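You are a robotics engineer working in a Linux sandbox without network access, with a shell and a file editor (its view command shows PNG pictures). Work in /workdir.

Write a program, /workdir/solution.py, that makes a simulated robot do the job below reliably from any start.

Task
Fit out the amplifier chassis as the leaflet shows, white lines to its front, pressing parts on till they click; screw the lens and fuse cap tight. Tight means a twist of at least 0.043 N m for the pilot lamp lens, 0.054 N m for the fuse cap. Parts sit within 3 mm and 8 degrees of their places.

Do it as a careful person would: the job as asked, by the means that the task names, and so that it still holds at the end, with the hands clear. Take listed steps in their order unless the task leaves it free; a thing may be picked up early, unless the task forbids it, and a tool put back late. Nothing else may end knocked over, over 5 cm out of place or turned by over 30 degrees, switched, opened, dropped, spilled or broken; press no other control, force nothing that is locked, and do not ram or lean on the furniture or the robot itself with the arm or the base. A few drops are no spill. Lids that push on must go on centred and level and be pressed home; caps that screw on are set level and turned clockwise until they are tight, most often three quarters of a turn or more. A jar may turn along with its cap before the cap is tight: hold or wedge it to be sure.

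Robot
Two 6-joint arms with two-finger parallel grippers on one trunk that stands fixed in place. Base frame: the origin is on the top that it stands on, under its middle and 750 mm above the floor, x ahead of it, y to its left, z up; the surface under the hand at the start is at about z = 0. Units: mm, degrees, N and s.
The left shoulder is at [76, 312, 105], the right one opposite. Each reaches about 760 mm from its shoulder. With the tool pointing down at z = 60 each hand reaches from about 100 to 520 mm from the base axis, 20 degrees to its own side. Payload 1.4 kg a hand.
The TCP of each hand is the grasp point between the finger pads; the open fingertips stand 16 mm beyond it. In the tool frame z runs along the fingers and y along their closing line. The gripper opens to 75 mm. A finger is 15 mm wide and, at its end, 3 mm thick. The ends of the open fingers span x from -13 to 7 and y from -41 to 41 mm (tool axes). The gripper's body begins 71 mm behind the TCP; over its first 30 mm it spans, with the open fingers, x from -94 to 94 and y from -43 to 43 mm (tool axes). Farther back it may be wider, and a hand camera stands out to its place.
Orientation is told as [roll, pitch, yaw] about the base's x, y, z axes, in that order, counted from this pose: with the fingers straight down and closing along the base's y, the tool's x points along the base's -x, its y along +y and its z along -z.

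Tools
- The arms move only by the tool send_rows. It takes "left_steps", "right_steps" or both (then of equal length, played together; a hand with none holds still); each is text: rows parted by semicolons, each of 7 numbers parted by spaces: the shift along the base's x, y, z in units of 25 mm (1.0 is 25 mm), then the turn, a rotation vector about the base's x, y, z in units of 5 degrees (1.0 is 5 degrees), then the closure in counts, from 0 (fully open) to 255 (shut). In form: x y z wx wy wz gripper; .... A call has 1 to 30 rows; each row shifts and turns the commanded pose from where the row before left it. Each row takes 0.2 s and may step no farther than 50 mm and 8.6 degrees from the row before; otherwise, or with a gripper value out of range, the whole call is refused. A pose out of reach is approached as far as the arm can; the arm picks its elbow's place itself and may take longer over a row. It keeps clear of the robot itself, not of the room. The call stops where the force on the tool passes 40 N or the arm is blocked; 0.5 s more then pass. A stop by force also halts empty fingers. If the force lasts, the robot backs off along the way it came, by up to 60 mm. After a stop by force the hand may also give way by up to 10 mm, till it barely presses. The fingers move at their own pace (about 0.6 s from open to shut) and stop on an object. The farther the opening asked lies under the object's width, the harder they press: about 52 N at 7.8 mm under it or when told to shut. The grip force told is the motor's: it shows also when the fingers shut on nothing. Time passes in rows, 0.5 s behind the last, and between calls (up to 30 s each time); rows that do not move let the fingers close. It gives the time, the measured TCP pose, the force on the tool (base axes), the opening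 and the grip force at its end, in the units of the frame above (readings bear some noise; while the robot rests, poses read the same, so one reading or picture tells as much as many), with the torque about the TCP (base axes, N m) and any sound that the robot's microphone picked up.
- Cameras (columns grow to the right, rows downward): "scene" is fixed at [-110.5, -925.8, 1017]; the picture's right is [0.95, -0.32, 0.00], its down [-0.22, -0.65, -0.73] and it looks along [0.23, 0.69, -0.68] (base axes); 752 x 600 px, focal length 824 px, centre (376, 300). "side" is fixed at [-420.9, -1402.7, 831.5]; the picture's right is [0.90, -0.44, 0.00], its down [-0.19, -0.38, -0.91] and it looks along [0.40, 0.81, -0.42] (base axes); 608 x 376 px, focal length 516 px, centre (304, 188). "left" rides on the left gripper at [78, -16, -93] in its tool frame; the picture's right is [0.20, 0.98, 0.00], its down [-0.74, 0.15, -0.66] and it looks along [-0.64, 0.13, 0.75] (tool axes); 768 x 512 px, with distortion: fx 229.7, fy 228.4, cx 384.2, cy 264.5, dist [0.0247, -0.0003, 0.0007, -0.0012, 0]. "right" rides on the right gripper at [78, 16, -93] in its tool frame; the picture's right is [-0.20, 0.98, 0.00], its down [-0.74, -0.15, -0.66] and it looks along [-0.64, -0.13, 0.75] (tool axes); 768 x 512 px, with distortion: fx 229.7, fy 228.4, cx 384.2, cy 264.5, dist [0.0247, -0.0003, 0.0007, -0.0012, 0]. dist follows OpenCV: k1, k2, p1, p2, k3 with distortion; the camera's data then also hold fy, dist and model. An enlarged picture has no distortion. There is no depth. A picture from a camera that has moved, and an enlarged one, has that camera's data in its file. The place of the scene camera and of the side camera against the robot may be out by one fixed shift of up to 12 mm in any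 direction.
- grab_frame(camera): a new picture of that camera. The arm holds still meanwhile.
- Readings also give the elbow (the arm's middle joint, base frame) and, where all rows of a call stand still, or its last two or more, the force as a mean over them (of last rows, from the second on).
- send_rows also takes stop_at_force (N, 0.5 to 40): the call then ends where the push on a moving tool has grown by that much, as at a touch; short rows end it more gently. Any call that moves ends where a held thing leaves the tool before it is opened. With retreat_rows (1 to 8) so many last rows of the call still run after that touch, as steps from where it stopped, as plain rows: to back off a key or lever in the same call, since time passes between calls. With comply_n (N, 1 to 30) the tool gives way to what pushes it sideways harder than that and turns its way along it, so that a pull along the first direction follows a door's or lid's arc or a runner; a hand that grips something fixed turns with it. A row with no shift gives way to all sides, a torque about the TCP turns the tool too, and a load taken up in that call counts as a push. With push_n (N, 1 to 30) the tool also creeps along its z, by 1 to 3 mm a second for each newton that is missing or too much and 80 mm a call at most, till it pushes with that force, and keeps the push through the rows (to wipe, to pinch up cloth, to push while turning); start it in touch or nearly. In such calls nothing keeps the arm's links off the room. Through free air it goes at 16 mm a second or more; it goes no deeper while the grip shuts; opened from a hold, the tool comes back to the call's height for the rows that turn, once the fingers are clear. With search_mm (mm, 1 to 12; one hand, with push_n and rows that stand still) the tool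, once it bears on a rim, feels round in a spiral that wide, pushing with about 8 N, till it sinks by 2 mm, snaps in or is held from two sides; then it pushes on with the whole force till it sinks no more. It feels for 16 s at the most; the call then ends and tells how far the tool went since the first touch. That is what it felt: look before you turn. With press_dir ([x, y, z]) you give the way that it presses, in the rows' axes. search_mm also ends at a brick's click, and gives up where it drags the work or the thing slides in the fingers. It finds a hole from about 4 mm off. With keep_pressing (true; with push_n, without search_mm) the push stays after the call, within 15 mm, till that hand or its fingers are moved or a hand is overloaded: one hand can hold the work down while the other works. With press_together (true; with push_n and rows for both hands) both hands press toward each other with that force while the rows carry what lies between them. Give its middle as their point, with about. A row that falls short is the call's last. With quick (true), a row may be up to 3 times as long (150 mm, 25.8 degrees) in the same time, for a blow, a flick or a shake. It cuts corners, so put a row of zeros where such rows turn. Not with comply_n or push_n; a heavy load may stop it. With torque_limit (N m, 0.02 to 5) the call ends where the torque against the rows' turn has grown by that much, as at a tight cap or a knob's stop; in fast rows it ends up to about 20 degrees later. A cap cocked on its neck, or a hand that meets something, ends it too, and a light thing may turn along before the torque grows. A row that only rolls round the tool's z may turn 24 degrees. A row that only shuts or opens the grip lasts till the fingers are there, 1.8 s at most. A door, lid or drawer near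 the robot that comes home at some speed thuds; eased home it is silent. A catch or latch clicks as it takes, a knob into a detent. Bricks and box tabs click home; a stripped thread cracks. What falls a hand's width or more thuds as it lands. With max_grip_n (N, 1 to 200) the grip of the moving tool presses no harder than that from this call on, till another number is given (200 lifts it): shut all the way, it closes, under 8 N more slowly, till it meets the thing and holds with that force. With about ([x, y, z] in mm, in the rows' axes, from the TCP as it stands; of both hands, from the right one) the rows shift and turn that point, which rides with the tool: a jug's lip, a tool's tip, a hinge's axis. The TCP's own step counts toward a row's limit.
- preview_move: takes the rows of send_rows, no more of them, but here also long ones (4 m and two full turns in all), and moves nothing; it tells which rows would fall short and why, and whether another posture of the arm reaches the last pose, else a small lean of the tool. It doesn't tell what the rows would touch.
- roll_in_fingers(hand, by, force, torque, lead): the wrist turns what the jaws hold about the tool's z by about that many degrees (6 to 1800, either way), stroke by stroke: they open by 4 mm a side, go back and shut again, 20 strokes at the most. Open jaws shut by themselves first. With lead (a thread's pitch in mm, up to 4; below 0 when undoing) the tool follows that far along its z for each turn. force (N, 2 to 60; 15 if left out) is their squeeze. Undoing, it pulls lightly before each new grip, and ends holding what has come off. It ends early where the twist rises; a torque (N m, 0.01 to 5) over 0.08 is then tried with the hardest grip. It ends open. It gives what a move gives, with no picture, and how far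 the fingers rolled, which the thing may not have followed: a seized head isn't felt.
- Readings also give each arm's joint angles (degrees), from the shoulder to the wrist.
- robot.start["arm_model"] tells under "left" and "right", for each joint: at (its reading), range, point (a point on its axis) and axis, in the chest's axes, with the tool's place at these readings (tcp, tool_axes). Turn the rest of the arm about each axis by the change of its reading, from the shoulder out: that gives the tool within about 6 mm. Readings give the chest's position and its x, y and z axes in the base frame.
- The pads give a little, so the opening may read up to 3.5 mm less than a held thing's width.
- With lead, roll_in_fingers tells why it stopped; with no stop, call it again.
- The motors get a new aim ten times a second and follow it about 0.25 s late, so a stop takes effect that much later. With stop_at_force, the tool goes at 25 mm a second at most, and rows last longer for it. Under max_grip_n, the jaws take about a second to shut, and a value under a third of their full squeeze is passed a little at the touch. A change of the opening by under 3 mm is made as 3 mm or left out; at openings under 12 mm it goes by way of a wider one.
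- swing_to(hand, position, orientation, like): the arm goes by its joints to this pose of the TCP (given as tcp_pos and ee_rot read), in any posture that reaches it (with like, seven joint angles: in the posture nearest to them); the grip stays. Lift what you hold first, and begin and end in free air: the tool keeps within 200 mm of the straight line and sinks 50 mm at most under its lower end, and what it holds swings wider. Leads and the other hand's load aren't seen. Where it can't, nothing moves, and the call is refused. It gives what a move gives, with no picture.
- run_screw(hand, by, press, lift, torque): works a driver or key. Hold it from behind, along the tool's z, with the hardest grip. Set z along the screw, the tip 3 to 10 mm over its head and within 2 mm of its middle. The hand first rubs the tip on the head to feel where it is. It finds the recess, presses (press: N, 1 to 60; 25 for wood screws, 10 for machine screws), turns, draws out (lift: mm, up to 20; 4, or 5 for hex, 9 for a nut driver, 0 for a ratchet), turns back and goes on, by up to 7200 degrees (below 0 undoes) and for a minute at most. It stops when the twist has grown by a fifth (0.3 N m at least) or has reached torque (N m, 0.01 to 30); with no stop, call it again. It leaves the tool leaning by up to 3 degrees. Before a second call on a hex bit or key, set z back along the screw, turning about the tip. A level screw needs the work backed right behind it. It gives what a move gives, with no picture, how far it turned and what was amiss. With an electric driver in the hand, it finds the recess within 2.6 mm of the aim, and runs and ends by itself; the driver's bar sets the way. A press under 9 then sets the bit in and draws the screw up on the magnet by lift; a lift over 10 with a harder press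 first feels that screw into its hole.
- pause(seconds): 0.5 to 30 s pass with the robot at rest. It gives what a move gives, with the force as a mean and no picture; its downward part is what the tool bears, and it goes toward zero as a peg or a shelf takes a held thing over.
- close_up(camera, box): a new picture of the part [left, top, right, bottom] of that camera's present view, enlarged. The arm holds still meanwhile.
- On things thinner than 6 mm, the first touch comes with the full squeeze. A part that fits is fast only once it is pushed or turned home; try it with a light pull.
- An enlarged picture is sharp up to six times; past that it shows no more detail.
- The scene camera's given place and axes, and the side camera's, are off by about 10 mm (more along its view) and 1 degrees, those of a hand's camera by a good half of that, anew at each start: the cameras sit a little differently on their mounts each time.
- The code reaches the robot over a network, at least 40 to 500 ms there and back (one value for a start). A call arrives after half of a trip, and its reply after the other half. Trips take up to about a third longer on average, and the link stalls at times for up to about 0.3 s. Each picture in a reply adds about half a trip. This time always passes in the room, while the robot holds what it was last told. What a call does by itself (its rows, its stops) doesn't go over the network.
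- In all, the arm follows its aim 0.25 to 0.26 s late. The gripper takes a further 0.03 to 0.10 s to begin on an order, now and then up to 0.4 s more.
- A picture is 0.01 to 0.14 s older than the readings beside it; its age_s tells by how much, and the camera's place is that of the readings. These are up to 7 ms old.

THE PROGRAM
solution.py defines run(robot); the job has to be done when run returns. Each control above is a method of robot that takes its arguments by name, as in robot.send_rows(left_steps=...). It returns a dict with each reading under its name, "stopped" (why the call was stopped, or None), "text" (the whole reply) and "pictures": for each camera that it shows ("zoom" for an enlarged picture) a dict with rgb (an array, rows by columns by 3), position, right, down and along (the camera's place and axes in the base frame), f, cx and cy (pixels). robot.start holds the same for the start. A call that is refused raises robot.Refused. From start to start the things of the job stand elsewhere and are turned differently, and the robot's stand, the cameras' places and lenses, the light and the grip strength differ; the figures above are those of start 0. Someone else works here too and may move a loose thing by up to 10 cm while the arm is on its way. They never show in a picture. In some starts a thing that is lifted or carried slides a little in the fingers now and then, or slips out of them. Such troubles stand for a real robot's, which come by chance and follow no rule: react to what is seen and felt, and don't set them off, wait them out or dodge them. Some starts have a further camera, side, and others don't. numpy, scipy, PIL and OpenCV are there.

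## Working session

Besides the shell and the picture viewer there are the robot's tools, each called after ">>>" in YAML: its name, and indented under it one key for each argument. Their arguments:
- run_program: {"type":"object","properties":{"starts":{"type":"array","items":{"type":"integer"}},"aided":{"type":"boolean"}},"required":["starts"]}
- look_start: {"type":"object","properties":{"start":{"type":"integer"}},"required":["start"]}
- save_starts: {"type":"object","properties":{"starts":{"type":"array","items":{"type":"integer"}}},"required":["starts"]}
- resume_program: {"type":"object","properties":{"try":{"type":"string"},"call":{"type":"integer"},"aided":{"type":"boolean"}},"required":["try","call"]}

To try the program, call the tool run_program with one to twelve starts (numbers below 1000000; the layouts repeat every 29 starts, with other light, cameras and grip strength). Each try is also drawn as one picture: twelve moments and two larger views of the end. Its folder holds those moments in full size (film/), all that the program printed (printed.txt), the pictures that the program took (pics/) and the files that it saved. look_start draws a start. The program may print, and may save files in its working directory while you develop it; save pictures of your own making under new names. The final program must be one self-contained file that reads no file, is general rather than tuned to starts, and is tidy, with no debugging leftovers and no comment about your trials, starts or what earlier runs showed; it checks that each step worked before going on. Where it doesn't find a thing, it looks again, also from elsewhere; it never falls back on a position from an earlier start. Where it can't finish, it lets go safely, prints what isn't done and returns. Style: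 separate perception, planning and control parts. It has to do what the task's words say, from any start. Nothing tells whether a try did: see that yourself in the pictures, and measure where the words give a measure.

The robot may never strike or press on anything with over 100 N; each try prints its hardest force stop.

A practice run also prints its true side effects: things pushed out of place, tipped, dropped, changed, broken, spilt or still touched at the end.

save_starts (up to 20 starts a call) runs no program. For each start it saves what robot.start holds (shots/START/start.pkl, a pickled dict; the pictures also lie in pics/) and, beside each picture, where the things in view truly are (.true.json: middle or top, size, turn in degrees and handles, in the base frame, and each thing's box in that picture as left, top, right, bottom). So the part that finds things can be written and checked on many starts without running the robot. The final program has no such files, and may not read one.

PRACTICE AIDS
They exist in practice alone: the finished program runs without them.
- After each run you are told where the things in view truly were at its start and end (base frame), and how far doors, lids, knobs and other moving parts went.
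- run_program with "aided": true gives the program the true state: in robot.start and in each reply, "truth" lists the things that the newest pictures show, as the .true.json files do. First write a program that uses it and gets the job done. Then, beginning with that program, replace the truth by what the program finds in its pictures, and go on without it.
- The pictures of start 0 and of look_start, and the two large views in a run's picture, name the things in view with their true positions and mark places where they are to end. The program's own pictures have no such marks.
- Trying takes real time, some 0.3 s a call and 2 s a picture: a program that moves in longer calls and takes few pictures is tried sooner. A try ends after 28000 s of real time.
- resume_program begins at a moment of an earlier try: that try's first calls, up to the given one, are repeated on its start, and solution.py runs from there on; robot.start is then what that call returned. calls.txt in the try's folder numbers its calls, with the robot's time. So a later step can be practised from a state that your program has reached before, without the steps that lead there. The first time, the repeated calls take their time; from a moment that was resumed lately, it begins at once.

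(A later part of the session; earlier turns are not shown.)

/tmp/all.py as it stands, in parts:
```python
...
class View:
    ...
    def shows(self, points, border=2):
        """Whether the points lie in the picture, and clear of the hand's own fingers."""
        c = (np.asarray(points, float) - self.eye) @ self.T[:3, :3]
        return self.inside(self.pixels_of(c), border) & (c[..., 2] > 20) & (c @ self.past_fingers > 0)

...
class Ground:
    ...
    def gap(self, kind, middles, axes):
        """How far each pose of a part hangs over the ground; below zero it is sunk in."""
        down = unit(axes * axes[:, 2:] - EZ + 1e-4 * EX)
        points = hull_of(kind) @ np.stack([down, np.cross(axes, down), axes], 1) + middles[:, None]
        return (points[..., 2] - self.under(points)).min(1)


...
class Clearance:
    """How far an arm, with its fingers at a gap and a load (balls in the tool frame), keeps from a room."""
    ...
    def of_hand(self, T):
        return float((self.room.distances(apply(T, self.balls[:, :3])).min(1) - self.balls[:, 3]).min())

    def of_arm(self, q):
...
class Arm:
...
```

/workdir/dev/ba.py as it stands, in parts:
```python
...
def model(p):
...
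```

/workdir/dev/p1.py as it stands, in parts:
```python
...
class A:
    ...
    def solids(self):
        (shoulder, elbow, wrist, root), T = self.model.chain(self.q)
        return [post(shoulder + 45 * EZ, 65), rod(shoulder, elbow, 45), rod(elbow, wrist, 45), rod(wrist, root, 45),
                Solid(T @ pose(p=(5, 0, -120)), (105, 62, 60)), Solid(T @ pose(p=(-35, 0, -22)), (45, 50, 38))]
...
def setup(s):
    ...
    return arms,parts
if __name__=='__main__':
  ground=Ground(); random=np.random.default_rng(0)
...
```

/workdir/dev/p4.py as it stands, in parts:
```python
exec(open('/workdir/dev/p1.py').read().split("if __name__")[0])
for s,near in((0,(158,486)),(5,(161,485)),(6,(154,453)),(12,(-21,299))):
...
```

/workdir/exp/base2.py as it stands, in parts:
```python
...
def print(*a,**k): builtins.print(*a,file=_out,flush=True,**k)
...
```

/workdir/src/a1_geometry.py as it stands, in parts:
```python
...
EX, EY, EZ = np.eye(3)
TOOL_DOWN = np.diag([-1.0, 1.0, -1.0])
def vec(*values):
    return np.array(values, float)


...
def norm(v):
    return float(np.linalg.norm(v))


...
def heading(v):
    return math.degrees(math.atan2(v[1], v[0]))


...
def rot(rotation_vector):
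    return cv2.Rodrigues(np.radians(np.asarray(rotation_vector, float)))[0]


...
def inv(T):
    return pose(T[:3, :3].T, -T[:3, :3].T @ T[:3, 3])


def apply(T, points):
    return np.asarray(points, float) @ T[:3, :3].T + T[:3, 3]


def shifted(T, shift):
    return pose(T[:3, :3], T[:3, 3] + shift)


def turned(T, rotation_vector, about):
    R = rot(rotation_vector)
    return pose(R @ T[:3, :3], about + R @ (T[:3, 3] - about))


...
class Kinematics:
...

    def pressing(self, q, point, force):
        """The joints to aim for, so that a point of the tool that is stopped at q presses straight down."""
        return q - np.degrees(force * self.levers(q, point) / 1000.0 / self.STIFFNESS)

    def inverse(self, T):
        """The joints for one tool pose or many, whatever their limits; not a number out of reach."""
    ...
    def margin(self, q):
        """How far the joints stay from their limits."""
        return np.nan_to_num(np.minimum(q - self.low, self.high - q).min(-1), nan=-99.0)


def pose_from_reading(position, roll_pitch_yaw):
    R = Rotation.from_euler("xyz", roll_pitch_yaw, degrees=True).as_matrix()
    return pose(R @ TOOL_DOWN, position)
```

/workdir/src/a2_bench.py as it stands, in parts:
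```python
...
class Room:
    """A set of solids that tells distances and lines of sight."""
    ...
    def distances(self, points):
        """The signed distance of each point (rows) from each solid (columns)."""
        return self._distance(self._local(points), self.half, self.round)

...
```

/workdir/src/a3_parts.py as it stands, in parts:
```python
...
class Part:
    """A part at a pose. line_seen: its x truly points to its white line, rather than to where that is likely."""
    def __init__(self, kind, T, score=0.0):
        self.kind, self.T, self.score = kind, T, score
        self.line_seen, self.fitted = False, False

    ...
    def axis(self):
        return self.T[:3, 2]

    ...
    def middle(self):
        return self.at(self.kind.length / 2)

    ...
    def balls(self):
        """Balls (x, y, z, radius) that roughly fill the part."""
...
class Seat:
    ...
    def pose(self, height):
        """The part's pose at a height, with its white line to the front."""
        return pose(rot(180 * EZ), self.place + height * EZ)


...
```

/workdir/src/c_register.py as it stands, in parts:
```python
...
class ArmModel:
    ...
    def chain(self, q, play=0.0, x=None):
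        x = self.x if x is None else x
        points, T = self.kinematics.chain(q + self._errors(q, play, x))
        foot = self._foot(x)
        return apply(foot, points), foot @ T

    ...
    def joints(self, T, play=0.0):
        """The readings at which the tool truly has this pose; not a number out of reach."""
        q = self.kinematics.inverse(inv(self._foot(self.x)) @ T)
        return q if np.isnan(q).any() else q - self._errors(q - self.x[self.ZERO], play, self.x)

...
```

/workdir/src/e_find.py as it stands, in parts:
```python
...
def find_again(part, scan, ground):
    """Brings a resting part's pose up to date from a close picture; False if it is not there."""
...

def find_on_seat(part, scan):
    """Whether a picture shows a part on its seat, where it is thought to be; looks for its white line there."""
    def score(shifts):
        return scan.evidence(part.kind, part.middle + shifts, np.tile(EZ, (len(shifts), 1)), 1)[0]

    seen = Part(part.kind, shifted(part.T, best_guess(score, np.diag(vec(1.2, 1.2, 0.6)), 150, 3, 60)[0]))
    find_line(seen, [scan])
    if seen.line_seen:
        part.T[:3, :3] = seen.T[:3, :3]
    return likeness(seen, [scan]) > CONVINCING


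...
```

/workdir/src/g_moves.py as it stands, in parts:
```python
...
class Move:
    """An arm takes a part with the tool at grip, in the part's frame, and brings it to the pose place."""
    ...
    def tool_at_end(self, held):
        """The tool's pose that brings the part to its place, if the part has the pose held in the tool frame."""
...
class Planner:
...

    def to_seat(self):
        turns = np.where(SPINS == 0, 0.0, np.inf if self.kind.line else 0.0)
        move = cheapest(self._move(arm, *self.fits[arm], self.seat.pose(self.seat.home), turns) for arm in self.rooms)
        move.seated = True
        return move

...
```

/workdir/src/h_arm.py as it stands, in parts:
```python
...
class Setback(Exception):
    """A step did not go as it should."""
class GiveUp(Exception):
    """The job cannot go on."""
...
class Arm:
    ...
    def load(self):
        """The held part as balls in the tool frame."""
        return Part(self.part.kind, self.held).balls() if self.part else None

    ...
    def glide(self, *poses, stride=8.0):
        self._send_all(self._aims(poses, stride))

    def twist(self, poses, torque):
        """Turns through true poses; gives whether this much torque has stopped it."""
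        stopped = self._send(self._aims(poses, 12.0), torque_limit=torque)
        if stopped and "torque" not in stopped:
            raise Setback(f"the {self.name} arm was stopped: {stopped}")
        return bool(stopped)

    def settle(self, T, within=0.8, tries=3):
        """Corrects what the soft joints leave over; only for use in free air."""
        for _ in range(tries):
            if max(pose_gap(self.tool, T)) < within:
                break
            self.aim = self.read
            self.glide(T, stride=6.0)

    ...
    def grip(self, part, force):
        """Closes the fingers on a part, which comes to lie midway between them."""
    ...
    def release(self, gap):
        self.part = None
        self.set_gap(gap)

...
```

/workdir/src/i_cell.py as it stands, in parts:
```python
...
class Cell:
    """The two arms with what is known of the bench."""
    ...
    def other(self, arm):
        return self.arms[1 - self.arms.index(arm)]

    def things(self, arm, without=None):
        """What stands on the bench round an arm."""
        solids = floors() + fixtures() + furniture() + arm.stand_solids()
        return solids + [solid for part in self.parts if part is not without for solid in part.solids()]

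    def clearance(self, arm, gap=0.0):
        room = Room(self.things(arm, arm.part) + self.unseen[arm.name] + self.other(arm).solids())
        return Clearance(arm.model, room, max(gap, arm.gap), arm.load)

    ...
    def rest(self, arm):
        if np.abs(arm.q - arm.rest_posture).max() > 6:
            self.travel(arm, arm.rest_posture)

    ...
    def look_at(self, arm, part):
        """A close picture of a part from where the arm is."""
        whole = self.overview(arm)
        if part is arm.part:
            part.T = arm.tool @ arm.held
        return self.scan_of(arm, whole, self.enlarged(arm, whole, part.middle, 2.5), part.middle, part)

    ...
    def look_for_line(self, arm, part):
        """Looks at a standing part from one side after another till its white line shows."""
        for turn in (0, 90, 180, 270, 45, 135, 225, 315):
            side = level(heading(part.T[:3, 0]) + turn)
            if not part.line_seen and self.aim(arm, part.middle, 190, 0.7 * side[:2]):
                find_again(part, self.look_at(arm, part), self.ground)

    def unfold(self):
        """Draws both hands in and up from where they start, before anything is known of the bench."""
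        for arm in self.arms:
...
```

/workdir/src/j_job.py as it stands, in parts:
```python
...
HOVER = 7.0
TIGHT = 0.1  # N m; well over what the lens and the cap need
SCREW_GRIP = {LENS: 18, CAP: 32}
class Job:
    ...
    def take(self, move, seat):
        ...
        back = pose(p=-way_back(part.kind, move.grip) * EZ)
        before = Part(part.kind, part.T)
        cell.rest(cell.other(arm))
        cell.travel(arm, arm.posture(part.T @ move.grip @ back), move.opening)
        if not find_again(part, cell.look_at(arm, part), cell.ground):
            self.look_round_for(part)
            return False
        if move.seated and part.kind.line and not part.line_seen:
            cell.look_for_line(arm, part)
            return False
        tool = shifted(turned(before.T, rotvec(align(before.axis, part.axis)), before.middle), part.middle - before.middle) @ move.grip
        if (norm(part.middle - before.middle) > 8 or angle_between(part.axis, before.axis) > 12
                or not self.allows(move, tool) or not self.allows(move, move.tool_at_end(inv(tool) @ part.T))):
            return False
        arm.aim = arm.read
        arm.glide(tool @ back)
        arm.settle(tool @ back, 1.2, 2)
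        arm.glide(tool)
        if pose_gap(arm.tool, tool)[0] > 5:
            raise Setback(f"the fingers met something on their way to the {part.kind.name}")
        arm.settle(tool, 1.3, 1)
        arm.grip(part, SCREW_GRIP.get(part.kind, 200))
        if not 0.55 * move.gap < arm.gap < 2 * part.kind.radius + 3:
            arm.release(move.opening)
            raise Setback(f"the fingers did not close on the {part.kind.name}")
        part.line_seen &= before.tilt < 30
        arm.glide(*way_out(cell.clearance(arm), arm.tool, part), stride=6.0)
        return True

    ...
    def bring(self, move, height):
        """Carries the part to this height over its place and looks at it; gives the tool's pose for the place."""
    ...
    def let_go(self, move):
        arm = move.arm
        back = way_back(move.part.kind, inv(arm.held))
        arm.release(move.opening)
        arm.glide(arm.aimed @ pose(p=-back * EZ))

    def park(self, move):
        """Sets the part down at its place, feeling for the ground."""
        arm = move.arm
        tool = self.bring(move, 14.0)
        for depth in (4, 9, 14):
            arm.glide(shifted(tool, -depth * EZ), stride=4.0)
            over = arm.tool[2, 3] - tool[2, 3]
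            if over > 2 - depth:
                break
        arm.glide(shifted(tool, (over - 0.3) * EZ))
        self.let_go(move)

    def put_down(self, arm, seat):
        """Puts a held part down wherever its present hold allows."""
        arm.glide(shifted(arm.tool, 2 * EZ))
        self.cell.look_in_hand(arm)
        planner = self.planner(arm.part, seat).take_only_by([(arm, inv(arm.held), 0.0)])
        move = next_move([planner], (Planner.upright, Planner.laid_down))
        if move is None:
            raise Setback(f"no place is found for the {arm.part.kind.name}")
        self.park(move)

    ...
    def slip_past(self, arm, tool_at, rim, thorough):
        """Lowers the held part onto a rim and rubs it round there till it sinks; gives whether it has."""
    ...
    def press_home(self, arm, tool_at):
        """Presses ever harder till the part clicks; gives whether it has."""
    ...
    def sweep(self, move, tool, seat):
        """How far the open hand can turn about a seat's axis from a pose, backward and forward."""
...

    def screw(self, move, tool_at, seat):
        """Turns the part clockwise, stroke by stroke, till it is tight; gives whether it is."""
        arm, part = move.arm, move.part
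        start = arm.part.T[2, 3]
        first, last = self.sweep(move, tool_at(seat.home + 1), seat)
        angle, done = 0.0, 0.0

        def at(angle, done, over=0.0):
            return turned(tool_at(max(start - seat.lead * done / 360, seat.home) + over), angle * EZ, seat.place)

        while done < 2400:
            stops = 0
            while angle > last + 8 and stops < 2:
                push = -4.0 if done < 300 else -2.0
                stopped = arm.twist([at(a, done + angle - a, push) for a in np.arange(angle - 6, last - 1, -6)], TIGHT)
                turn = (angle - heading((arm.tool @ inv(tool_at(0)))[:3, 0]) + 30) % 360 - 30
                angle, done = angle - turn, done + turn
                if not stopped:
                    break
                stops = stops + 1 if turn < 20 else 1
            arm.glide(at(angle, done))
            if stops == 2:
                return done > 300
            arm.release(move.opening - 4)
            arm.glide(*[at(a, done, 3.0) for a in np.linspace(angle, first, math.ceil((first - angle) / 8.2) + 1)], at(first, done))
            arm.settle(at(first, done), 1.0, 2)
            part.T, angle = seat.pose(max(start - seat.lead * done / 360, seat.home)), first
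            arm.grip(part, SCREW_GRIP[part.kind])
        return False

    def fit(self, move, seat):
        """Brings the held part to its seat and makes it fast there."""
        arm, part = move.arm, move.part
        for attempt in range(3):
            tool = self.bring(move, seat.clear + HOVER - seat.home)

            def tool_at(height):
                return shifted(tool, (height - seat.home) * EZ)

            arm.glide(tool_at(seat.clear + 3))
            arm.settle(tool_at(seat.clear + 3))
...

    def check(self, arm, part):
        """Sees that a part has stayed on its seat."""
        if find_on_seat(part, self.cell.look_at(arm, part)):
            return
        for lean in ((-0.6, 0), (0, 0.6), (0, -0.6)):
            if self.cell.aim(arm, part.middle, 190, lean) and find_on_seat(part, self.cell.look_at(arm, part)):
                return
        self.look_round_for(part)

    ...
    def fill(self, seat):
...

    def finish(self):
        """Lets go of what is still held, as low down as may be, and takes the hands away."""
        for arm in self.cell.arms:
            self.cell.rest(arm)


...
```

```bash
cd /workdir; cut -c1-240 runs/023_start75/log.txt | tail -64; head -c 1500 runs/023_start75/calls.txt; tail -c 1500 runs/023_start75/calls.txt
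```

```text
at grasp       t76 p [ 10.5 352.3  56.1] rv [ 0.1  0.  20. ] F [ 0.1 -0.3 -0.2] M [-0.04 -0.02  0.03] gap 34.2 g 0.1 
shut           t77 p [ 10.7 352.4  56. ] rv [ 0.1 -0.1 20. ] F [-0.8 -0.1 -0.1] M [-0.01  0.01  0.04] gap 19.3 g 60.1 
  truefix [ 0.8  0.1 -0.5] 0.1
down           t96 p [ -4.1  60.4 109.9] rv [-0.2 -0.1 19.8] F [-0.7 -0.2  0.1] M [0.05 0.02 0.01] gap 19.3 g 60.0 
      foot [-3.3 59.9 67.4] roll -47
  snap down believed [-3.3 60.  95.4] line 180 tilt 0.3 true [-3.3 60.  96. ] yaw -90.0 tilt 0
checkpoint pre_down 77
   > 78 send_rows {'push_n': 2} 
push2          t98 p [ -3.7  61.4 103.4] rv [-0.2 -0.1 19.8] F [ 0.3 -0.4  1.2] M [ 0.01 -0.03  0.01] gap 19.3 g 60.3 
      foot [-2.8 60.9 60.9] roll -47
  snap push2 believed [-2.9 61.  88.9] line 180 tilt 0.3 true [-3.3 61.  89. ] yaw -90.0 tilt 0
   > 80 send_rows {'push_n': 2} 
spiral         t105 p [ -3.8  61.5 103.4] rv [-0.1 -0.3 20. ] F [ 0.9 -0.4  2.9] M [ 0.04 -0.01  0.03] gap 19.3 g 60.3 
      foot [-2.8 61.  60.8] roll -47
  snap spiral believed [-2.9 61.1 88.8] line -180 tilt 0.4 true [-3.3 61.  89. ] yaw -90.0 tilt 0
   > 82 send_rows {'push_n': 25} heard: snap
push25         t107 p [ -4.8  60.8 101.3] rv [-1.6 -1.5 20.1] F [ 2.   1.1 18.4] M [0.85 0.41 0.  ] gap 19.6 g 60.0 
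      foot [-2.7 59.5 58.9] roll -47
  snap push25 believed [-3.6 60.2 86.9] line -180 tilt 2.3 true [-3.3 61.  88. ] yaw -90.0 tilt 1
opened         t108 p [-7.1 62.2 75.1] rv [-0.3  0.3 20.1] F [0.5 0.1 6. ] M [-0.01  0.05 -0.01] gap 34.4 g 0.0 
  snap after believed [-3.6 60.2 86.9] line -180 tilt 2.3 true [-3.3 61.  88. ] yaw -90.0 tilt 0
checkpoint pre 87
best margin 13.892409721868034
  snap before believed [  79.7 -335.    41. ] line -180 tilt 0.0 true [  79.7 -335.    41. ] yaw -90.0 tilt 0
at grasp       t125 p [  79.5 -335.2   58.3] rv [ -0.1   0.1 -30.1] F [-1.7  0.8  0.5] M [ 0.    0.   -0.04] gap 40.0 g 0.1 
shut           t127 p [  79.8 -335.    58.1] rv [ -0.1  -0.  -30.1] F [-0.1  0.1  0. ] M [ 0.   -0.01  0.01] gap 25.2 g 16.4 
opened         t145 p [-147.5  -93.8   50.8] rv [ -0.1  -2.3 149.8] F [0.5 1.5 0.8] M [-0.05  0.11 -0.15] gap 40.0 g 0.1 
  snap after believed [-150.3  -99.4   32.7] line 0 tilt 0.2 true [-152.3 -102.    32. ] yaw 90.0 tilt 0
best margin -4.532663389288828
  snap before believed [-152.3 -102.    32. ] line 0 tilt 0.0 true [-152.3 -102.    32. ] yaw 90.0 tilt 0
at grasp       t168 p [-152.3 -102.1   57.7] rv [  -0.2   -0.2 -100.1] F [-0.4  0.3  1.3] M [-0.01 -0.03  0.  ] gap 39.5 g 0.0 
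shut           t170 p [-152.2 -102.2   55.9] rv [  -0.1   -0.1 -100.1] F [-0.   0.1 -0. ] M [ 0.02  0.03 -0.01] gap 24.9 g 16.1 
  truefix [-0.6 -1.1 -0.3] -0.9
checkpoint sh_over 140
   > 141 send_rows {} 
z-5            t188 p [ -2.4  62.6 168.8] rv [ 0.1 -0.3 36. ] F [-0.1  1.1 -0.1] M [ 0.03  0.02 -0.03] gap 24.9 g 16.7 
      foot [ -2.9  61.4 113.1] roll -61
  snap z-5 believed [ -3.   61.3 144.6] line 135 tilt 0.2 true [ -3.3  61.  145. ] yaw -135.0 tilt 0
   > 143 send_rows {} 
z-15           t190 p [ -2.1  61.4 156.4] rv [ 0.1  0.2 36. ] F [-0.5  0.3 -0.2] M [ 0.04 -0.02 -0.03] gap 24.9 g 16.1 
      foot [ -3.   59.9 100.6] roll -61
  snap z-15 believed [ -2.9  60.  132.1] line 135 tilt 0.3 true [ -3.3  60.  132. ] yaw -135.0 tilt 0
   > 145 send_rows {} 
z-30           t192 p [ -3.   62.1 141.9] rv [-0.   0.1 35.8] F [ 0.2 -0.4 -0.1] M [-0.02 -0.04  0.01] gap 24.9 g 16.0 
      foot [-3.9 60.7 86.1] roll -61
  snap z-30 believed [ -3.7  60.8 117.6] line 135 tilt 0.3 true [ -4.3  61.  117. ] yaw -135.0 tilt 0
   > 147 send_rows {} 
z-45           t194 p [ -2.3  63.1 126.1] rv [ 0.1 -0.3 36.1] F [ 1.  -0.8  1.6] M [-0.05  0.01  0.02] gap 24.9 g 16.3 
      foot [-2.9 61.9 70.4] roll -61
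  snap z-45 believed [ -2.9  61.8 101.9] line 135 tilt 0.2 true [ -3.3  61.  102. ] yaw -135.0 tilt 0
   > 149 send_rows {} 
z-52           t196 p [ -1.8  62.4 120. ] rv [-0.1 -0.4 36.2] F [ 0.7  0.1 -0.1] M [ 0.02  0.01 -0.02] gap 24.9 g 15.9 
      foot [-2.2 61.  64.3] roll -62
  snap z-52 believed [-2.3 61.1 95.8] line 135 tilt 0.3 true [-2.3 61.  96. ] yaw -135.0 tilt 0
   > 151 send_rows {'push_n': 3} 
push3          t197 p [ -2.5  62.7 116. ] rv [-0.1 -0.4 36.2] F [ 0.7 -0.1  2.7] M [ 0.09  0.01 -0.03] gap 24.9 g 16.1 
      foot [-2.9 61.3 60.3] roll -62
  snap push3 believed [-3.1 61.3 91.8] line 135 tilt 0.3 true [-3.3 61.  92. ] yaw -135.0 tilt 0
   > 153 send_rows {'push_n': 25} heard: snap
push25         t200 p [-4.1 61.6 91.6] rv [-1.3 -0.9 36.1] F [ 0.8  1.1 12.3] M [0.2  0.07 0.03] gap 24.4 g 17.2 
      foot [-3.7 59.3 35.9] roll -62
  snap push25 believed [-4.3 59.9 67.4] line 135 tilt 1.5 true [-4.3 61.  91. ] yaw -144.0 tilt 1
opened         t201 p [-4.8 61.9 79.2] rv [-0.8 -0.2 36. ] F [-0.1  0.6  3.7] M [-0.01  0.04 -0.02] gap 39.5 g 0.0 
  snap after believed [-4.3 59.9 67.4] line 135 tilt 1.5 true [-3.3 61.  91. ] yaw -144.0 tilt 0
1 1.7 s send_rows
2 3.9 s send_rows
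3 5.3 s send_rows
4 5.4 s grab_frame
5 10.7 s send_rows
6 10.8 s grab_frame
7 11.2 s close_up
8 13.1 s send_rows
9 13.2 s grab_frame
10 13.6 s close_up
11 19.3 s send_rows
12 19.4 s grab_frame
13 19.7 s close_up
14 21.4 s send_rows
15 21.5 s grab_frame
16 21.8 s close_up
17 23.7 s send_rows
18 23.8 s grab_frame
19 24.0 s close_up
20 25.9 s send_rows
21 26.0 s grab_frame
22 26.3 s close_up
23 31.8 s send_rows
24 34.2 s send_rows
25 34.3 s grab_frame
26 39.3 s send_rows
27 39.6 s grab_frame
28 39.9 s close_up
29 45.8 s send_rows
30 45.9 s grab_frame
31 46.2 s close_up
32 53.0 s send_rows
33 53.1 s grab_frame
34 53.3 s close_up
35 54.8 s send_rows
36 54.9 s grab_frame
37 55.1 s close_up
38 56.8 s send_rows
39 56.9 s grab_frame
40 57.2 s close_up
41 59.9 s send_rows
42 60.0 s grab_frame
43 60.3 s close_up
44 64.2 s send_rows
45 65.7 s send_rows
46 67.7 s send_rows
47 68.5 s send_rows
48 69.4 s send_rows
49 70.2 s send_rows
50 71.0 s send_rows
51 71.1 s close_up
52 72.6 s send_rows
53 73.4 s send_rows
54 74.2 s send_rows
55 75.1 s send_rows
56 75.9 s send_rows
57 77.0 s send_rows
58 78.2 s send_rows
59 84.7 s send_rows
60 85.5 s send_rows
61 86.5 s send_rows
62 87.3 s send_rows
63 88.2 s send_rows
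64 88.2 s grab_frame
65 88.5 s close_up
66 89.4 s send_rows
67 89.5 s close_up
68 90.6 s send_rows
69 90.7 s close_up
70 91.8 s send_rows
71 91.9 s close_up
72 92.9 s send_rows
73 93.8 s send_rows
74 94.6 s send_rows
75 95.4 s send_rows
76 96.4 s send_d_rows
89 117.7 s send_rows
90 118.5 s send_rows
91 119.3 s send_rows
92 120.1 s send_rows
93 120.9 s send_rows
94 121.0 s close_up
95 122.5 s send_rows
96 123.3 s send_rows
97 124.1 s send_rows
98 124.9 s send_rows
99 126.7 s send_rows
100 128.2 s send_rows
101 135.1 s send_rows
102 139.3 s send_rows
103 140.1 s send_rows
104 140.9 s send_rows
105 141.7 s send_rows
106 142.5 s send_rows
107 143.8 s send_rows
108 144.8 s send_rows
109 146.0 s send_rows
110 146.2 s close_up
111 152.9 s send_rows
112 154.2 s send_rows
113 161.3 s send_rows
114 162.5 s send_rows
115 163.3 s send_rows
116 164.2 s send_rows
117 165.0 s send_rows
118 165.8 s send_rows
119 165.9 s close_up
120 167.2 s send_rows
121 168.0 s send_rows
122 169.8 s send_rows
123 171.0 s send_rows
124 176.1 s send_rows
125 177.1 s send_rows
126 178.2 s send_rows
127 179.2 s send_rows
128 180.0 s send_rows
129 180.1 s grab_frame
130 180.4 s close_up
131 181.3 s send_rows
132 181.4 s close_up
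133 182.5 s send_rows
134 182.6 s close_up
135 183.7 s send_rows
136 183.8 s close_up
137 184.8 s send_rows
138 185.8 s send_rows
139 186.7 s send_rows
140 187.5 s send_rows
141 188.5 s send_rows
142 188.6 s close_up
143 190.3 s send_rows
144 190.4 s close_up
145 192.1 s send_rows
146 192.2 s close_up
147 194.1 s send_rows
148 194.2 s close_up
149 195.5 s send_rows
150 195.6 s close_up
151 197.2 s send_rows
152 197.3 s close_up
153 199.6 s send_rows
154 199.7 s close_up
155 200.8 s send_rows
156 202.2 s send_rows
157 202.3 s close_up
```

```bash
cd /workdir; cp -r src bak/src_2; python - <<'EOF'
import re
p='src/j_job.py'; s=open(p).read()
old=s[s.index("    def park(self, move):"):s.index("    def put_down(self, arm, seat):")]
new='''    def touch_down(self, arm, tool, depths):
        """Aims ever deeper under a pose till the held part bears on something, and leaves it resting there."""
        for depth in depths:
            arm.glide(shifted(tool, -depth * EZ), stride=4.0)
            over = arm.tool[2, 3] - tool[2, 3]
            if over > 2 - depth:
                break
        arm.glide(shifted(tool, (over - 0.3) * EZ))

    def park(self, move):
        self.touch_down(move.arm, self.bring(move, 14.0), (4, 9, 14))
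        self.let_go(move)

'''
s=s.replace(old,new)
old=s[s.index("    def screw(self, move, tool_at, seat):"):s.index("    def check(self, arm, part):")]
new='''    def screw(self, move, tool_at, seat):
        """Turns the part clockwise, stroke by stroke, till it is tight; gives whether it is."""
        arm, part = move.arm, move.part
        start = arm.part.T[2, 3]
        first, last = self.sweep(move, tool_at(seat.home + 1), seat)
        angle, done = 0.0, 0.0

        def height(done):
            return max(start - seat.lead * done / 360, seat.home)

        def at(angle, done, over=0.0):
            return turned(tool_at(height(done) + over), angle * EZ, seat.place)

        while done < 2400:
            stops = 0
            while angle > last + 8 and stops < 2:
                push = -4.0 if done < 300 else -2.0
                stopped = arm.twist([at(a, done + angle - a, push) for a in np.arange(angle - 6, last - 1, -6)], TIGHT)
                turn = (angle - heading((arm.tool @ inv(tool_at(0)))[:3, 0]) + 30) % 360 - 30
                angle, done = angle - turn, done + turn
                if not stopped:
                    break
                stops = stops + 1 if turn < 20 else 1
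            arm.glide(at(angle, done))
            if stops == 2:
                return done > 300
            arm.release(move.opening - 4)
            arm.glide(*[at(a, done, 3.0) for a in np.linspace(angle, first, math.ceil((first - angle) / 8.2) + 1)], at(first, done))
            arm.settle(at(first, done), 1.0, 2)
            part.T, angle = seat.pose(height(done)), first
            arm.grip(part, SCREW_GRIP[part.kind] * (1 if done < 1400 else 1.5))
        return False

    def lower(self, arm, tool_at, seat):
        self.touch_down(arm, tool_at(seat.home), (3,))
        return arm.part.T[2, 3] < seat.home + 4

    def make_fast(self, move, tool_at, seat):
        if seat.lead:
            return self.screw(move, tool_at, seat)
        return self.press_home(move.arm, tool_at) if seat.pressed else self.lower(move.arm, tool_at, seat)

    def is_stuck(self, arm, tool_at):
        """Pulls lightly at the held part; gives whether it stays where it is."""
        height = arm.part.T[2, 3]
        arm.glide(tool_at(height + 8), stride=3.0)
        if arm.part.T[2, 3] > height + 3:
            return False
        arm.glide(tool_at(height))
        return True

    def fit(self, move, seat):
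        """Brings the held part to its seat and makes it fast there."""
        arm, part = move.arm, move.part
        if seat.lead:
            back = self.sweep(move, move.tool_at_end(arm.held), seat)[0]
            move.place = turned(move.place, max(back - 8, 0) * EZ, seat.place)
        for attempt in range(3):
            tool = self.bring(move, seat.clear + HOVER - seat.home)

            def tool_at(height):
                return shifted(tool, (height - seat.home) * EZ)

            arm.glide(tool_at(seat.clear + 3))
            arm.settle(tool_at(seat.clear + 3))
            arm.clicked = False
            sunk = all(self.slip_past(arm, tool_at, rim, attempt > 0 or seat.lead) for rim in seat.rims)
            fast = sunk and self.make_fast(move, tool_at, seat)
            if fast or self.is_stuck(arm, tool_at):
                height = part.T[2, 3]
                self.let_go(move)
                part.T, part.fitted = pose(rot(EZ * heading(part.T[:3, 0])), seat.pose(seat.home)[:3, 3]), True
                if not fast and (seat.lead or height > seat.home + 2):
                    raise GiveUp(f"the {part.kind.name} is on the {seat.name}, but not home")
                return self.check(arm, part)
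            arm.glide(tool_at(seat.clear + HOVER), stride=4.0)
        part.line_seen = False
        raise Setback(f"the {part.kind.name} does not go onto the {seat.name}")

'''
s=s.replace(old,new)
old=s[s.index("    def finish(self):"):]
new='''    def drop_off(self, arm):
        """Lowers the held part straight down onto whatever is there, and lets go."""
        self.touch_down(arm, arm.tool, range(6, 200, 6))
        arm.release(arm.gap + 12)
        arm.glide(shifted(arm.aimed, 30 * EZ))

    def finish(self):
        """Lets go safely of what is still held, and takes the hands away."""
        for arm in self.cell.arms:
            steps = [lambda: arm.part and self.put_down(arm, self.seats[0]), lambda: arm.part and self.drop_off(arm),
                     lambda: self.cell.rest(arm)]
            for step in steps:
                try:
                    step()
                except Setback as setback:
                    print(f"While clearing away: {setback}.")


def run(robot):
    cv2.setNumThreads(1)
    job = Job(robot)
    try:
        job.run()
    except (Setback, GiveUp) as reason:
        print(f"Stopped: {reason}.")
    job.finish()
    print("Not done: " + "; ".join(f"{seat.kind.name} on the {seat.name}" for seat in job.seats) if job.seats else "All parts are fitted.")
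'''
s=s.replace(old,new)
s=s.replace('''            cell.look_for_line(arm, part)
            return False
''','''            part.line_hidden = not cell.look_for_line(arm, part)
            return False
''')
s=s.replace('''        part.line_seen &= before.tilt < 30
''','''        part.line_seen, part.line_hidden = part.line_seen and before.tilt < 30, False
''')
open(p,'w').write(s)
p='src/i_cell.py'; s=open(p).read()
s=s.replace('''                find_again(part, self.look_at(arm, part), self.ground)

''','''                find_again(part, self.look_at(arm, part), self.ground)
        return part.line_seen

''').replace('''till its white line shows."""''','''till its white line shows; gives whether it has."""''')
open(p,'w').write(s)
p='src/a3_parts.py'; s=open(p).read()
s=s.replace("self.line_seen, self.fitted = False, False","self.line_seen, self.line_hidden, self.fitted = False, False, False")
open(p,'w').write(s)
p='src/g_moves.py'; s=open(p).read()
s=s.replace('''    def to_seat(self):
''','''    def to_seat(self):
        if self.part.line_hidden:
            return Move(np.inf)
''')
open(p,'w').write(s)
EOF
python - <<'EOF'
import pickle
st=pickle.load(open('/workdir/shots/0/start.pkl','rb')); print([ (k,type(v).__name__) for k,v in st.items()]); print(st['text'][:1500])
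EOF
```

```text
[('stopped', 'NoneType'), ('text', 'str'), ('t', 'float'), ('left_tcp_pos', 'list'), ('left_ee_rot', 'list'), ('left_force', 'list'), ('left_moment', 'list'), ('left_finger_gap', 'float'), ('left_gripper_force', 'float'), ('left_joint angles', 'list'), ('left_elbow', 'list'), ('right_tcp_pos', 'list'), ('right_ee_rot', 'list'), ('right_force', 'list'), ('right_moment', 'list'), ('right_finger_gap', 'float'), ('right_gripper_force', 'float'), ('right_joint angles', 'list'), ('right_elbow', 'list'), ('chest position', 'list'), ('chest axes', 'list'), ('pictures', 'dict'), ('arm_model', 'dict')]
t: 0.0
left_tcp_pos: [256.8, 482.3, 119.2]
left_ee_rot: [0.6, -0.4, 0.0]
left_force: [-0.6, 0.1, 0.3]
left_moment: [0.04, 0.03, 0.0]
left_finger_gap: 75.1
left_gripper_force: 0.1
left_joint angles: [-37.0, 5.8, 0.0, 99.7, 73.7, 90.2, -37.0]
left_elbow: [97.1, 328.1, 368.0]
right_tcp_pos: [395.9, -297.1, 122.1]
right_ee_rot: [0.2, 2.1, 0.0]
right_force: [0.2, 0.2, -0.3]
right_moment: [0.01, -0.01, -0.01]
right_finger_gap: 75.1
right_gripper_force: 0.1
right_joint angles: [0.4, 26.3, 0.0, 73.1, 82.6, 89.8, 0.4]
right_elbow: [196.9, -299.0, 342.1]
chest position: [0.1, 0.1, 105.1]
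chest axes: [[1.0, 0.0, 0.0], [0.0, 1.0, 0.0], [0.0, 0.0, 1.0]]
```

```bash
cd /workdir; cat > dev/fake.py <<'EOF'
import sys
ARGS=sys.argv[1:]; sys.argv=['x']
exec(open('/workdir/dev/p1.py').read().split("if __name__")[0])
import traceback
class Fake:
    class Refused(Exception): pass
    def __init__(s,st):
        s.start=st; s.t=0; s.calls=0; s.pics=0
        s.cmd={n:pose_from_reading(st[n+'_tcp_pos'],st[n+'_ee_rot']) for n in('left','right')}; s.at=dict(s.cmd); s.gap={n:75.0 for n in s.cmd}; s.turn=0; s.worst=(99,''); s.snapped=set()
    def reply(s,stopped=None,text=''):
        r={'stopped':stopped,'text':text}; s.calls+=1
        for n,T in s.at.items():
            r[n+'_tcp_pos']=T[:3,3]; r[n+'_ee_rot']=Rotation.from_matrix(T[:3,:3]@TOOL_DOWN.T).as_euler('xyz',degrees=True); r[n+'_finger_gap']=s.gap[n]; r[n+'_joint angles']=[0]*7
        return r
    def pause(s,seconds): s.t+=seconds; return s.reply()
    def send_rows(s,left_steps=None,right_steps=None,torque_limit=None,max_grip_n=None):
        n='left' if left_steps else 'right'; arm=next(a for a in s.job.cell.arms if a.name==n); text=''; s.t+=0.6
        rows=[vec(*r.split()) for r in (left_steps or right_steps).split(';')]; assert len(rows)<=30
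        for r in rows:
            if not np.isfinite(r).all(): raise ValueError('nan row')
            if norm(r[:3])>2 or norm(r[3:6])*5>8.6: print('   REFUSED',r); raise s.Refused('row too long')
        for r in rows:
            s.t+=0.2; C=s.cmd[n]=pose(rot(r[3:6]*5)@s.cmd[n][:3,:3],s.cmd[n][:3,3]+25*r[:3]); q=arm.kinematics.inverse(C)
            want=75*(1-r[6]/255)
            if want>s.gap[n] or r[6]<255: s.gap[n]=want
            elif not arm.part: s.gap[n]=s.move.gap
            pressing=False
            if arm.part:
                seat=s.job.seats[0]
                if getattr(s,'pressing',None) is not None:
                    pressing=True; text='heard: snap'; s.snapped.add(arm.part); continue
                P=Part(arm.part.kind,arm.model.tool(q,arm.play)@arm.held)
                if arm.part in s.snapped: continue
                g=P.T[2,3]-seat.home-0.8 if norm((P.T[:3,3]-seat.place)[:2])<9 else s.job.cell.ground.gap(P.kind,P.middle[None],P.axis[None])[0]+0.0
                if g<0 and (g>-16 or norm((P.T[:3,3]-seat.place)[:2])<9): C=shifted(C,-g*EZ)
                if torque_limit:
                    s.turn-=r[5]*5
                    if s.turn>1100: s.cmd[n]=s.at[n]; return s.reply('the torque grew')
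            if arm.kinematics.margin(q)<-0.5: print('   LIMIT',n,q)
            s.at[n]=C
            if s.watch:
                c=Clearance(arm.model,Room(s.job.cell.things(arm,arm.part or s.move and s.move.part)+s.job.cell.other(arm).solids()),s.gap[n]).of_arm(arm.kinematics.inverse(C))
                if c<s.worst[0]: s.worst=(round(c,1),s.job.seats[0].name,[f.name for f in traceback.extract_stack()[-6:-2]])
        return s.reply(None,text)
def go(S):
    fa,parts=setup(S); st=pickle.load(open(f'/workdir/shots/{S}/start.pkl','rb')); R=Fake(st); job=R.job=Job(R); R.watch=False; R.move=None
    rnd=np.random.default_rng(S); g=globals()
    def survey(cell,arm):
        arm.model.x=fa[cell.arms.index(arm)].model.x; cell.parts=parts; cell.unseen[arm.name]=[]; cell.rest(arm); R.watch=arm.name=='right'
    Cell.survey=survey
    def look(cell,arm,part): R.pics+=2
    Cell.look_at=look; Cell.look_in_hand=lambda c,a:look(c,a,None)
    Cell.search=lambda *a,**k: print('   search') or False
    def again(part,scan,ground):
        if part.kind.line and not part.line_seen and part.tilt<30 and rnd.random()<0.5:
            part.T=part.T@pose(rot(EZ*rnd.normal(0,30))); part.line_seen=True
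        return True
    g['find_again']=again; g['find_on_seat']=lambda *a:True
    def take(j,move,seat):
        R.move=move; R.turn=0; r=TAKE(j,move,seat)
        if 'v' in ARGS: print('  ',seat.name,move.part.kind.name,move.arm.name,'seat' if move.seated else 'park',r,f't{R.t:.0f}',R.worst)
        if R.worst[0]<-0.5: print('   near',R.worst)
        R.worst=(99,''); return r
    Job.take=take
    def press(a,q,f):
        R.pressing=True; PRESS(a,q,f); R.pressing=None
    Arm.press=press
    def rel(a,gap): R.snapped.clear(); REL(a,gap)
    Arm.release=rel
    t0=time.time()
    while job.seats:
        try: job.run() if not R.watch else [ (job.fill(job.seats[0]),job.seats.pop(0))]
        except (Setback,GiveUp) as e: print('   STOP',e); job.finish(); job.seats.pop(0)
    job.finish()
    print('layout',S,f't {R.t:.0f} calls {R.calls} pics {R.pics} cpu {time.time()-t0:.0f}',flush=True)
TAKE,PRESS,REL=Job.take,Arm.press,Arm.release
for S in ARGS[0].split(','): go(int(S))
EOF
timeout 560 python dev/fake.py 12 v 2>&1 | tail -70 | cut -c1-220
```

```text
(no output)
```

```bash
cd /workdir; timeout -s INT 60 python -u dev/fake.py 12 v 2>&1 | tail -70 | cut -c1-220
```

```text
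   rectifier socket rectifier left seat True t56 (13.5, 'second power socket', ['let_go', 'rel', 'release', 'set_gap'])
   capacitor socket capacitor left seat True t77 (13.9, 'rectifier socket', ['let_go', 'rel', 'release', 'set_gap'])
   preamp socket 1 preamp tube left park True t101 (3.7, 'preamp socket 1', ['take', 'take', 'grip', 'set_gap'])
   preamp socket 1 preamp tube left park True t119 (1.5, 'preamp socket 1', ['take', 'take', 'grip', 'set_gap'])
   preamp socket 1 preamp tube left seat True t139 (9.9, 'preamp socket 1', ['let_go', 'rel', 'release', 'set_gap'])
   preamp socket 2 preamp tube left park True t158 (2.1, 'preamp socket 2', ['take', 'take', 'glide', '_send_all'])
   preamp socket 2 preamp tube left park True t177 (1.5, 'preamp socket 2', ['take', 'take', 'grip', 'set_gap'])
   preamp socket 2 preamp tube left seat True t197 (9.8, 'preamp socket 2', ['let_go', 'rel', 'release', 'set_gap'])
   preamp socket 3 preamp tube left park True t217 (3.2, 'preamp socket 3', ['take', 'take', 'glide', '_send_all'])
   preamp socket 3 preamp tube left park True t238 (1.5, 'preamp socket 3', ['take', 'take', 'grip', 'set_gap'])
   preamp socket 3 preamp tube left seat True t258 (9.7, 'preamp socket 3', ['let_go', 'rel', 'release', 'set_gap'])
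   preamp tube 1 shield left park True t280 (5.4, 'preamp socket 3', ['let_go', 'rel', 'release', 'set_gap'])
   preamp tube 1 shield left seat True t298 (5.9, 'preamp tube 1', ['take', 'take', 'glide', '_send_all'])
   preamp tube 2 shield left park True t333 (2.4, 'preamp tube 1', ['<genexpr>', 'slip_past', 'glide', '_send_all'])
   preamp tube 2 shield left seat True t349 (9.4, 'preamp tube 2', ['let_go', 'rel', 'release', 'set_gap'])
   preamp tube 3 shield right park True t376 (-35.8, 'preamp tube 3', ['take', 'travel', 'follow', '_send_all'])
   near (-35.8, 'preamp tube 3', ['take', 'travel', 'follow', '_send_all'])
   preamp tube 3 shield left seat True t403 (-39.5, 'preamp tube 3', ['rest', 'travel', 'follow', '_send_all'])
   near (-39.5, 'preamp tube 3', ['rest', 'travel', 'follow', '_send_all'])
   fuse holder fuse left seat True t429 (2.7, 'preamp tube 3', ['<genexpr>', 'slip_past', 'glide', '_send_all'])
   pilot lamp pilot lamp lens left seat True t450 (2.2, 'pilot lamp', ['take', 'take', 'grip', 'set_gap'])
Traceback (most recent call last):
  File "/workdir/dev/fake.py", line 77, in <module>
    for S in ARGS[0].split(','): go(int(S))
                                 ~~^^^^^^^^
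  File "/workdir/dev/fake.py", line 72, in go
    try: job.run() if not R.watch else [ (job.fill(job.seats[0]),job.seats.pop(0))]
         ~~~~~~~^^
  File "/workdir/src/j_job.py", line 291, in run
    self.fill(self.seats[0])
    ~~~~~~~~~^^^^^^^^^^^^^^^
  File "/workdir/src/j_job.py", line 276, in fill
    self.fit(move, seat)
    ~~~~~~~~^^^^^^^^^^^^
  File "/workdir/src/j_job.py", line 230, in fit
    fast = sunk and self.make_fast(move, tool_at, seat)
                    ~~~~~~~~~~~~~~^^^^^^^^^^^^^^^^^^^^^
  File "/workdir/src/j_job.py", line 202, in make_fast
    return self.screw(move, tool_at, seat)
           ~~~~~~~~~~^^^^^^^^^^^^^^^^^^^^^
  File "/workdir/src/j_job.py", line 190, in screw
    arm.glide(*[at(a, done, 3.0) for a in np.linspace(angle, first, math.ceil((first - angle) / 8.2) + 1)], at(first, done))
    ~~~~~~~~~^^^^^^^^^^^^^^^^^^^^^^^^^^^^^^^^^^^^^^^^^^^^^^^^^^^^^^^^^^^^^^^^^^^^^^^^^^^^^^^^^^^^^^^^^^^^^^^^^^^^^^^^^^^^^^^
  File "/workdir/src/h_arm.py", line 138, in glide
    self._send_all(self._aims(poses, stride))
    ~~~~~~~~~~~~~~^^^^^^^^^^^^^^^^^^^^^^^^^^^
  File "/workdir/src/h_arm.py", line 111, in _send_all
    stopped = self._send(aims, **options)
  File "/workdir/src/h_arm.py", line 97, in _send
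    self._note(self.robot.send_rows(**{f"{self.name}_steps": rows}, **options))
               ~~~~~~~~~~~~~~~~~~~~^^^^^^^^^^^^^^^^^^^^^^^^^^^^^^^^^^^^^^^^^^^
  File "/workdir/dev/fake.py", line 42, in send_rows
    c=Clearance(arm.model,Room(s.job.cell.things(arm,arm.part or s.move and s.move.part)+s.job.cell.other(arm).solids()),s.gap[n]).of_arm(arm.kinematics.inverse(C))
                               ~~~~~~~~~~~~~~~~~^^^^^^^^^^^^^^^^^^^^^^^^^^^^^^^^^^^^^^^^
  File "/workdir/src/i_cell.py", line 37, in things
    return solids + [solid for part in self.parts if part is not without for solid in part.solids()]
                                                                                      ~~~~~~~~~~~^^
  File "/workdir/src/a3_parts.py", line 89, in solids
    return [rod(self.at(low), self.at(high), radius) for low, high, radius in self.bands()]
            ~~~^^^^^^^^^^^^^^^^^^^^^^^^^^^^^^^^^^^^^
  File "/workdir/src/a2_bench.py", line 39, in rod
    return Solid(pose(frame_on_axis(b - a), (a + b) / 2), (radius, radius, norm(b - a) / 2), True)
                      ~~~~~~~~~~~~~^^^^^^^
  File "/workdir/src/a1_geometry.py", line 105, in frame_on_axis
    return np.column_stack([cross(y, z), y, z])
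           ~~~~~~~~~~~~~~~^^^^^^^^^^^^^^^^^^^^^
KeyboardInterrupt
```

```bash
cd /workdir; cat > dev/f2.py <<'EOF'
src=open('/workdir/dev/fake.py').read().replace("for S in ARGS[0].split(','): go(int(S))","")
exec(src)
SW=Job.sweep
def sweep(j,move,tool,seat):
    r=SW(j,move,tool,seat); arm=move.arm
    hand = Clearance(arm.model, Room(j.cell.things(arm, move.part)), move.opening - 4)
    print('sweep',r,[(a,round(float(arm.kinematics.margin(arm.model.joints(turned(tool,a*EZ,seat.place)))),1),round(hand.of_hand(turned(tool,a*EZ,seat.place)),1)) for a in range(-160,161,16)]); 
    if r[0]-r[1]<30: sys.exit()
    return r
Job.sweep=sweep
TR=Cell.travel
def travel(c,arm,goal,gap=None):
    cl=c.clearance(arm,gap or 0); a,b=cl.of_arm(arm.q),cl.of_arm(goal)
    if min(a,b)<0: print('travel',arm.name,a,b,arm.q,goal,c.other(arm).q)
    TR(c,arm,goal,gap)
Cell.travel=travel
go(12)
EOF
timeout -s INT 100 python -u dev/f2.py 12 2>&1 | tail -30 | cut -c1-520
```

```text
travel left 46.13163105296121 -33.87263604385877 [ 54.95 -28.   108.    80.     0.    54.85] [ 12. -28. 108.  80.   0.   0.] [  0.3 -28.  108.   80.    0.    0.4]
travel right -38.7420196556128 -39.48103106601553 [  0.3 -28.  108.   80.    0.    0.4] [-12. -28. 108.  80.   0.   0.] [ 12. -28. 108.  80.   0.   0.]
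travel left -33.870348032322454 17.403735588455053 [ 12. -28. 108.  80.   0.   0.] [29.6   7.91 98.23 71.28 11.61 73.79] [-12. -28. 108.  80.   0.   0.]
   near (-30.7, 'first power socket', ['travel', 'travel', 'follow', '_send_all'])
travel left 10.696003237863138 -33.87263604385877 [  3.83 -18.95 115.14  72.92  -1.64 -11.52] [ 12. -28. 108.  80.   0.   0.] [-12. -28. 108.  80.   0.   0.]
travel right -39.48105592612419 22.082754200057636 [-12. -28. 108.  80.   0.   0.] [-42.29  -1.84 142.13  66.2  -30.37  49.65] [ 12. -28. 108.  80.  -0.  -0.]
   near (-35.8, 'preamp tube 3', ['travel', 'travel', 'follow', '_send_all'])
travel right 19.284079429872975 -7.008794213231738 [-38.25  -3.53 144.12  63.41 -32.18  54.01] [84.35 31.89 79.57 56.18 59.06 80.74] [ 12. -28. 108.  80.  -0.  -0.]
travel right -28.536245109178708 -39.48103106601553 [88.56 32.97 76.13 65.01 59.57 88.33] [-12. -28. 108.  80.   0.   0.] [ 12. -28. 108.  80.  -0.  -0.]
travel left -33.872288960112925 10.062243741149079 [ 12. -28. 108.  80.  -0.  -0.] [-43.71  -7.13 106.11  69.74  -0.82 -14.3 ] [-12. -28. 108.  80.  -0.  -0.]
   near (-39.5, 'preamp tube 3', ['travel', 'travel', 'follow', '_send_all'])
sweep [0, 0] [(-160, 23.3, 1.1), (-144, 23.2, 1.1), (-128, 23.2, 0.1), (-112, 23.2, -8.1), (-96, 23.2, -8.1), (-80, 23.2, -8.1), (-64, 23.3, -8.1), (-48, 23.3, -4.8), (-32, 23.2, 1.1), (-16, 23.0, -7.2), (0, 14.4, 1.1), (16, -2.8, -7.3), (32, -20.8, 1.1), (48, -39.6, 1.1), (64, -58.9, 1.1), (80, -45.8, 1.1), (96, -26.7, 1.1), (112, -8.4, 1.1), (128, 9.0, 1.1), (144, 22.9, 1.1), (160, 23.1, 1.1)]
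```

```bash
cd /workdir; cat >> dev/f2.py <<'EOF'
EOF
python - <<'EOF'
s=open('/workdir/dev/f2.py').read()
s=s.replace("    if r[0]-r[1]<30: sys.exit()","""    if r[0]-r[1]<30:
        for a in(-96,-16,16):
            d=hand.room.distances(apply(turned(tool,a*EZ,seat.place),hand.balls[:,:3]))-hand.balls[:,3:]; i,k=np.unravel_index(d.argmin(),d.shape); so=hand.room.solids[k]; print(a,hand.balls[i],so.T[:3,3],so.half)
        print(tool,move.grip)
        sys.exit()""")
s=s.replace("    TR(c,arm,goal,gap)","""    if b<-20:
        (sh,el,wr,ro),T=arm.model.chain(goal); P=np.concatenate([apply(T,cl.balls[:,:3]),np.linspace(el,wr,7)]); d=cl.room.distances(P)-np.r_[cl.balls[:,3],[38]*7][:,None]; i,k=np.unravel_index(d.argmin(),d.shape); print('    ',d.min(),P[i],cl.room.solids[k].T[:3,3],cl.room.solids[k].half,sh,el,wr,ro,T[:3,3])
    TR(c,arm,goal,gap)""")
open('/workdir/dev/f2.py','w').write(s)
EOF
timeout -s INT 100 python -u dev/f2.py 12 2>&1 | tail -30 | cut -c1-320
```

```text
travel left 46.13163105296121 -33.87263604385877 [ 54.95 -28.   108.    80.     0.    54.85] [ 12. -28. 108.  80.   0.   0.] [  0.3 -28.  108.   80.    0.    0.4]
     112.65947217285691 [-45.87 175.56 185.38] [-59. 165.  36.] [ 3.2  3.2 36. ] [-181.39  103.59  106.51] [-305.7    79.29  338.14] [-80.75 127.07 441.78] [-55.08 131.93 372.55] [-38.23 137.11 201.44]
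travel right -38.7420196556128 -39.48103106601553 [  0.3 -28.  108.   80.    0.    0.4] [-12. -28. 108.  80.   0.   0.] [ 12. -28. 108.  80.   0.   0.]
     118.28146602547378 [-148.77 -497.83  268.28] [-191.04 -500.76   65.  ] [48. 48. 65.] [-173.18 -505.27  107.03] [-296.76 -477.72  338.68] [ -71.71 -529.87  439.97] [ -48.74 -534.89  369.81] [ -36.27 -530.34  198.3 ]
travel left -33.870348032322454 17.403735588455053 [ 12. -28. 108.  80.   0.   0.] [29.6   7.91 98.23 71.28 11.61 73.79] [-12. -28. 108.  80.   0.   0.]
   near (-30.7, 'first power socket', ['travel', 'travel', 'follow', '_send_all'])
travel left 10.696003237863138 -33.87263604385877 [  3.83 -18.95 115.14  72.92  -1.64 -11.52] [ 12. -28. 108.  80.   0.   0.] [-12. -28. 108.  80.   0.   0.]
     63.2942656695912 [-33.72 117.23 184.81] [ -3. 113.  91.] [13.1 13.1 31.5] [-181.39  103.59  106.51] [-305.7    79.29  338.14] [-80.75 127.07 441.78] [-55.08 131.93 372.55] [-38.23 137.11 201.44]
travel right -39.48105592612419 22.082754200057636 [-12. -28. 108.  80.   0.   0.] [-42.29  -1.84 142.13  66.2  -30.37  49.65] [ 12. -28. 108.  80.  -0.  -0.]
   near (-35.8, 'preamp tube 3', ['travel', 'travel', 'follow', '_send_all'])
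travel right 19.284079429872975 -7.008794213231738 [-38.25  -3.53 144.12  63.41 -32.18  54.01] [84.35 31.89 79.57 56.18 59.06 80.74] [ 12. -28. 108.  80.  -0.  -0.]
travel right -28.536245109178708 -39.48103106601553 [88.56 32.97 76.13 65.01 59.57 88.33] [-12. -28. 108.  80.   0.   0.] [ 12. -28. 108.  80.  -0.  -0.]
     118.28146602547378 [-148.77 -497.83  268.28] [-191.04 -500.76   65.  ] [48. 48. 65.] [-173.18 -505.27  107.03] [-296.76 -477.72  338.68] [ -71.71 -529.87  439.97] [ -48.74 -534.89  369.81] [ -36.27 -530.34  198.3 ]
travel left -33.872288960112925 10.062243741149079 [ 12. -28. 108.  80.  -0.  -0.] [-43.71  -7.13 106.11  69.74  -0.82 -14.3 ] [-12. -28. 108.  80.  -0.  -0.]
   near (-39.5, 'preamp tube 3', ['travel', 'travel', 'follow', '_send_all'])
sweep [0, 0] [(-160, 23.3, 1.1), (-144, 23.2, 1.1), (-128, 23.2, 0.1), (-112, 23.2, -8.1), (-96, 23.2, -8.1), (-80, 23.2, -8.1), (-64, 23.3, -8.1), (-48, 23.3, -4.8), (-32, 23.2, 1.1), (-16, 23.0, -7.2), (0, 14.4, 1.1), (16, -2.8, -7.3), (32, -20.8, 1.1), (48, -39.6, 1.1), (64, -58.9, 1.1), (80, -45.8, 1.1), (96, -26.7
-96 [-68.22  24.14 -53.    10.64] [  42.5 -151.    39. ] [37.5 41.  89. ]
-16 [-84.36  24.14 -53.    10.64] [ -5.  -4. 101.] [16.2 16.2 28. ]
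16 [-84.36 -24.14 -53.    10.64] [ -5.  -4. 101.] [16.2 16.2 28. ]
[[ -0.5   -0.87   0.   -59.58]
 [ -0.87   0.5    0.   -96.01]
 [ -0.     0.    -1.    77.49]
 [  0.     0.     0.     1.  ]] [[ 0.97  0.26  0.    0.97]
 [ 0.26 -0.97  0.    0.26]
 [ 0.    0.   -1.   18.  ]
 [ 0.    0.    0.    1.  ]]
```

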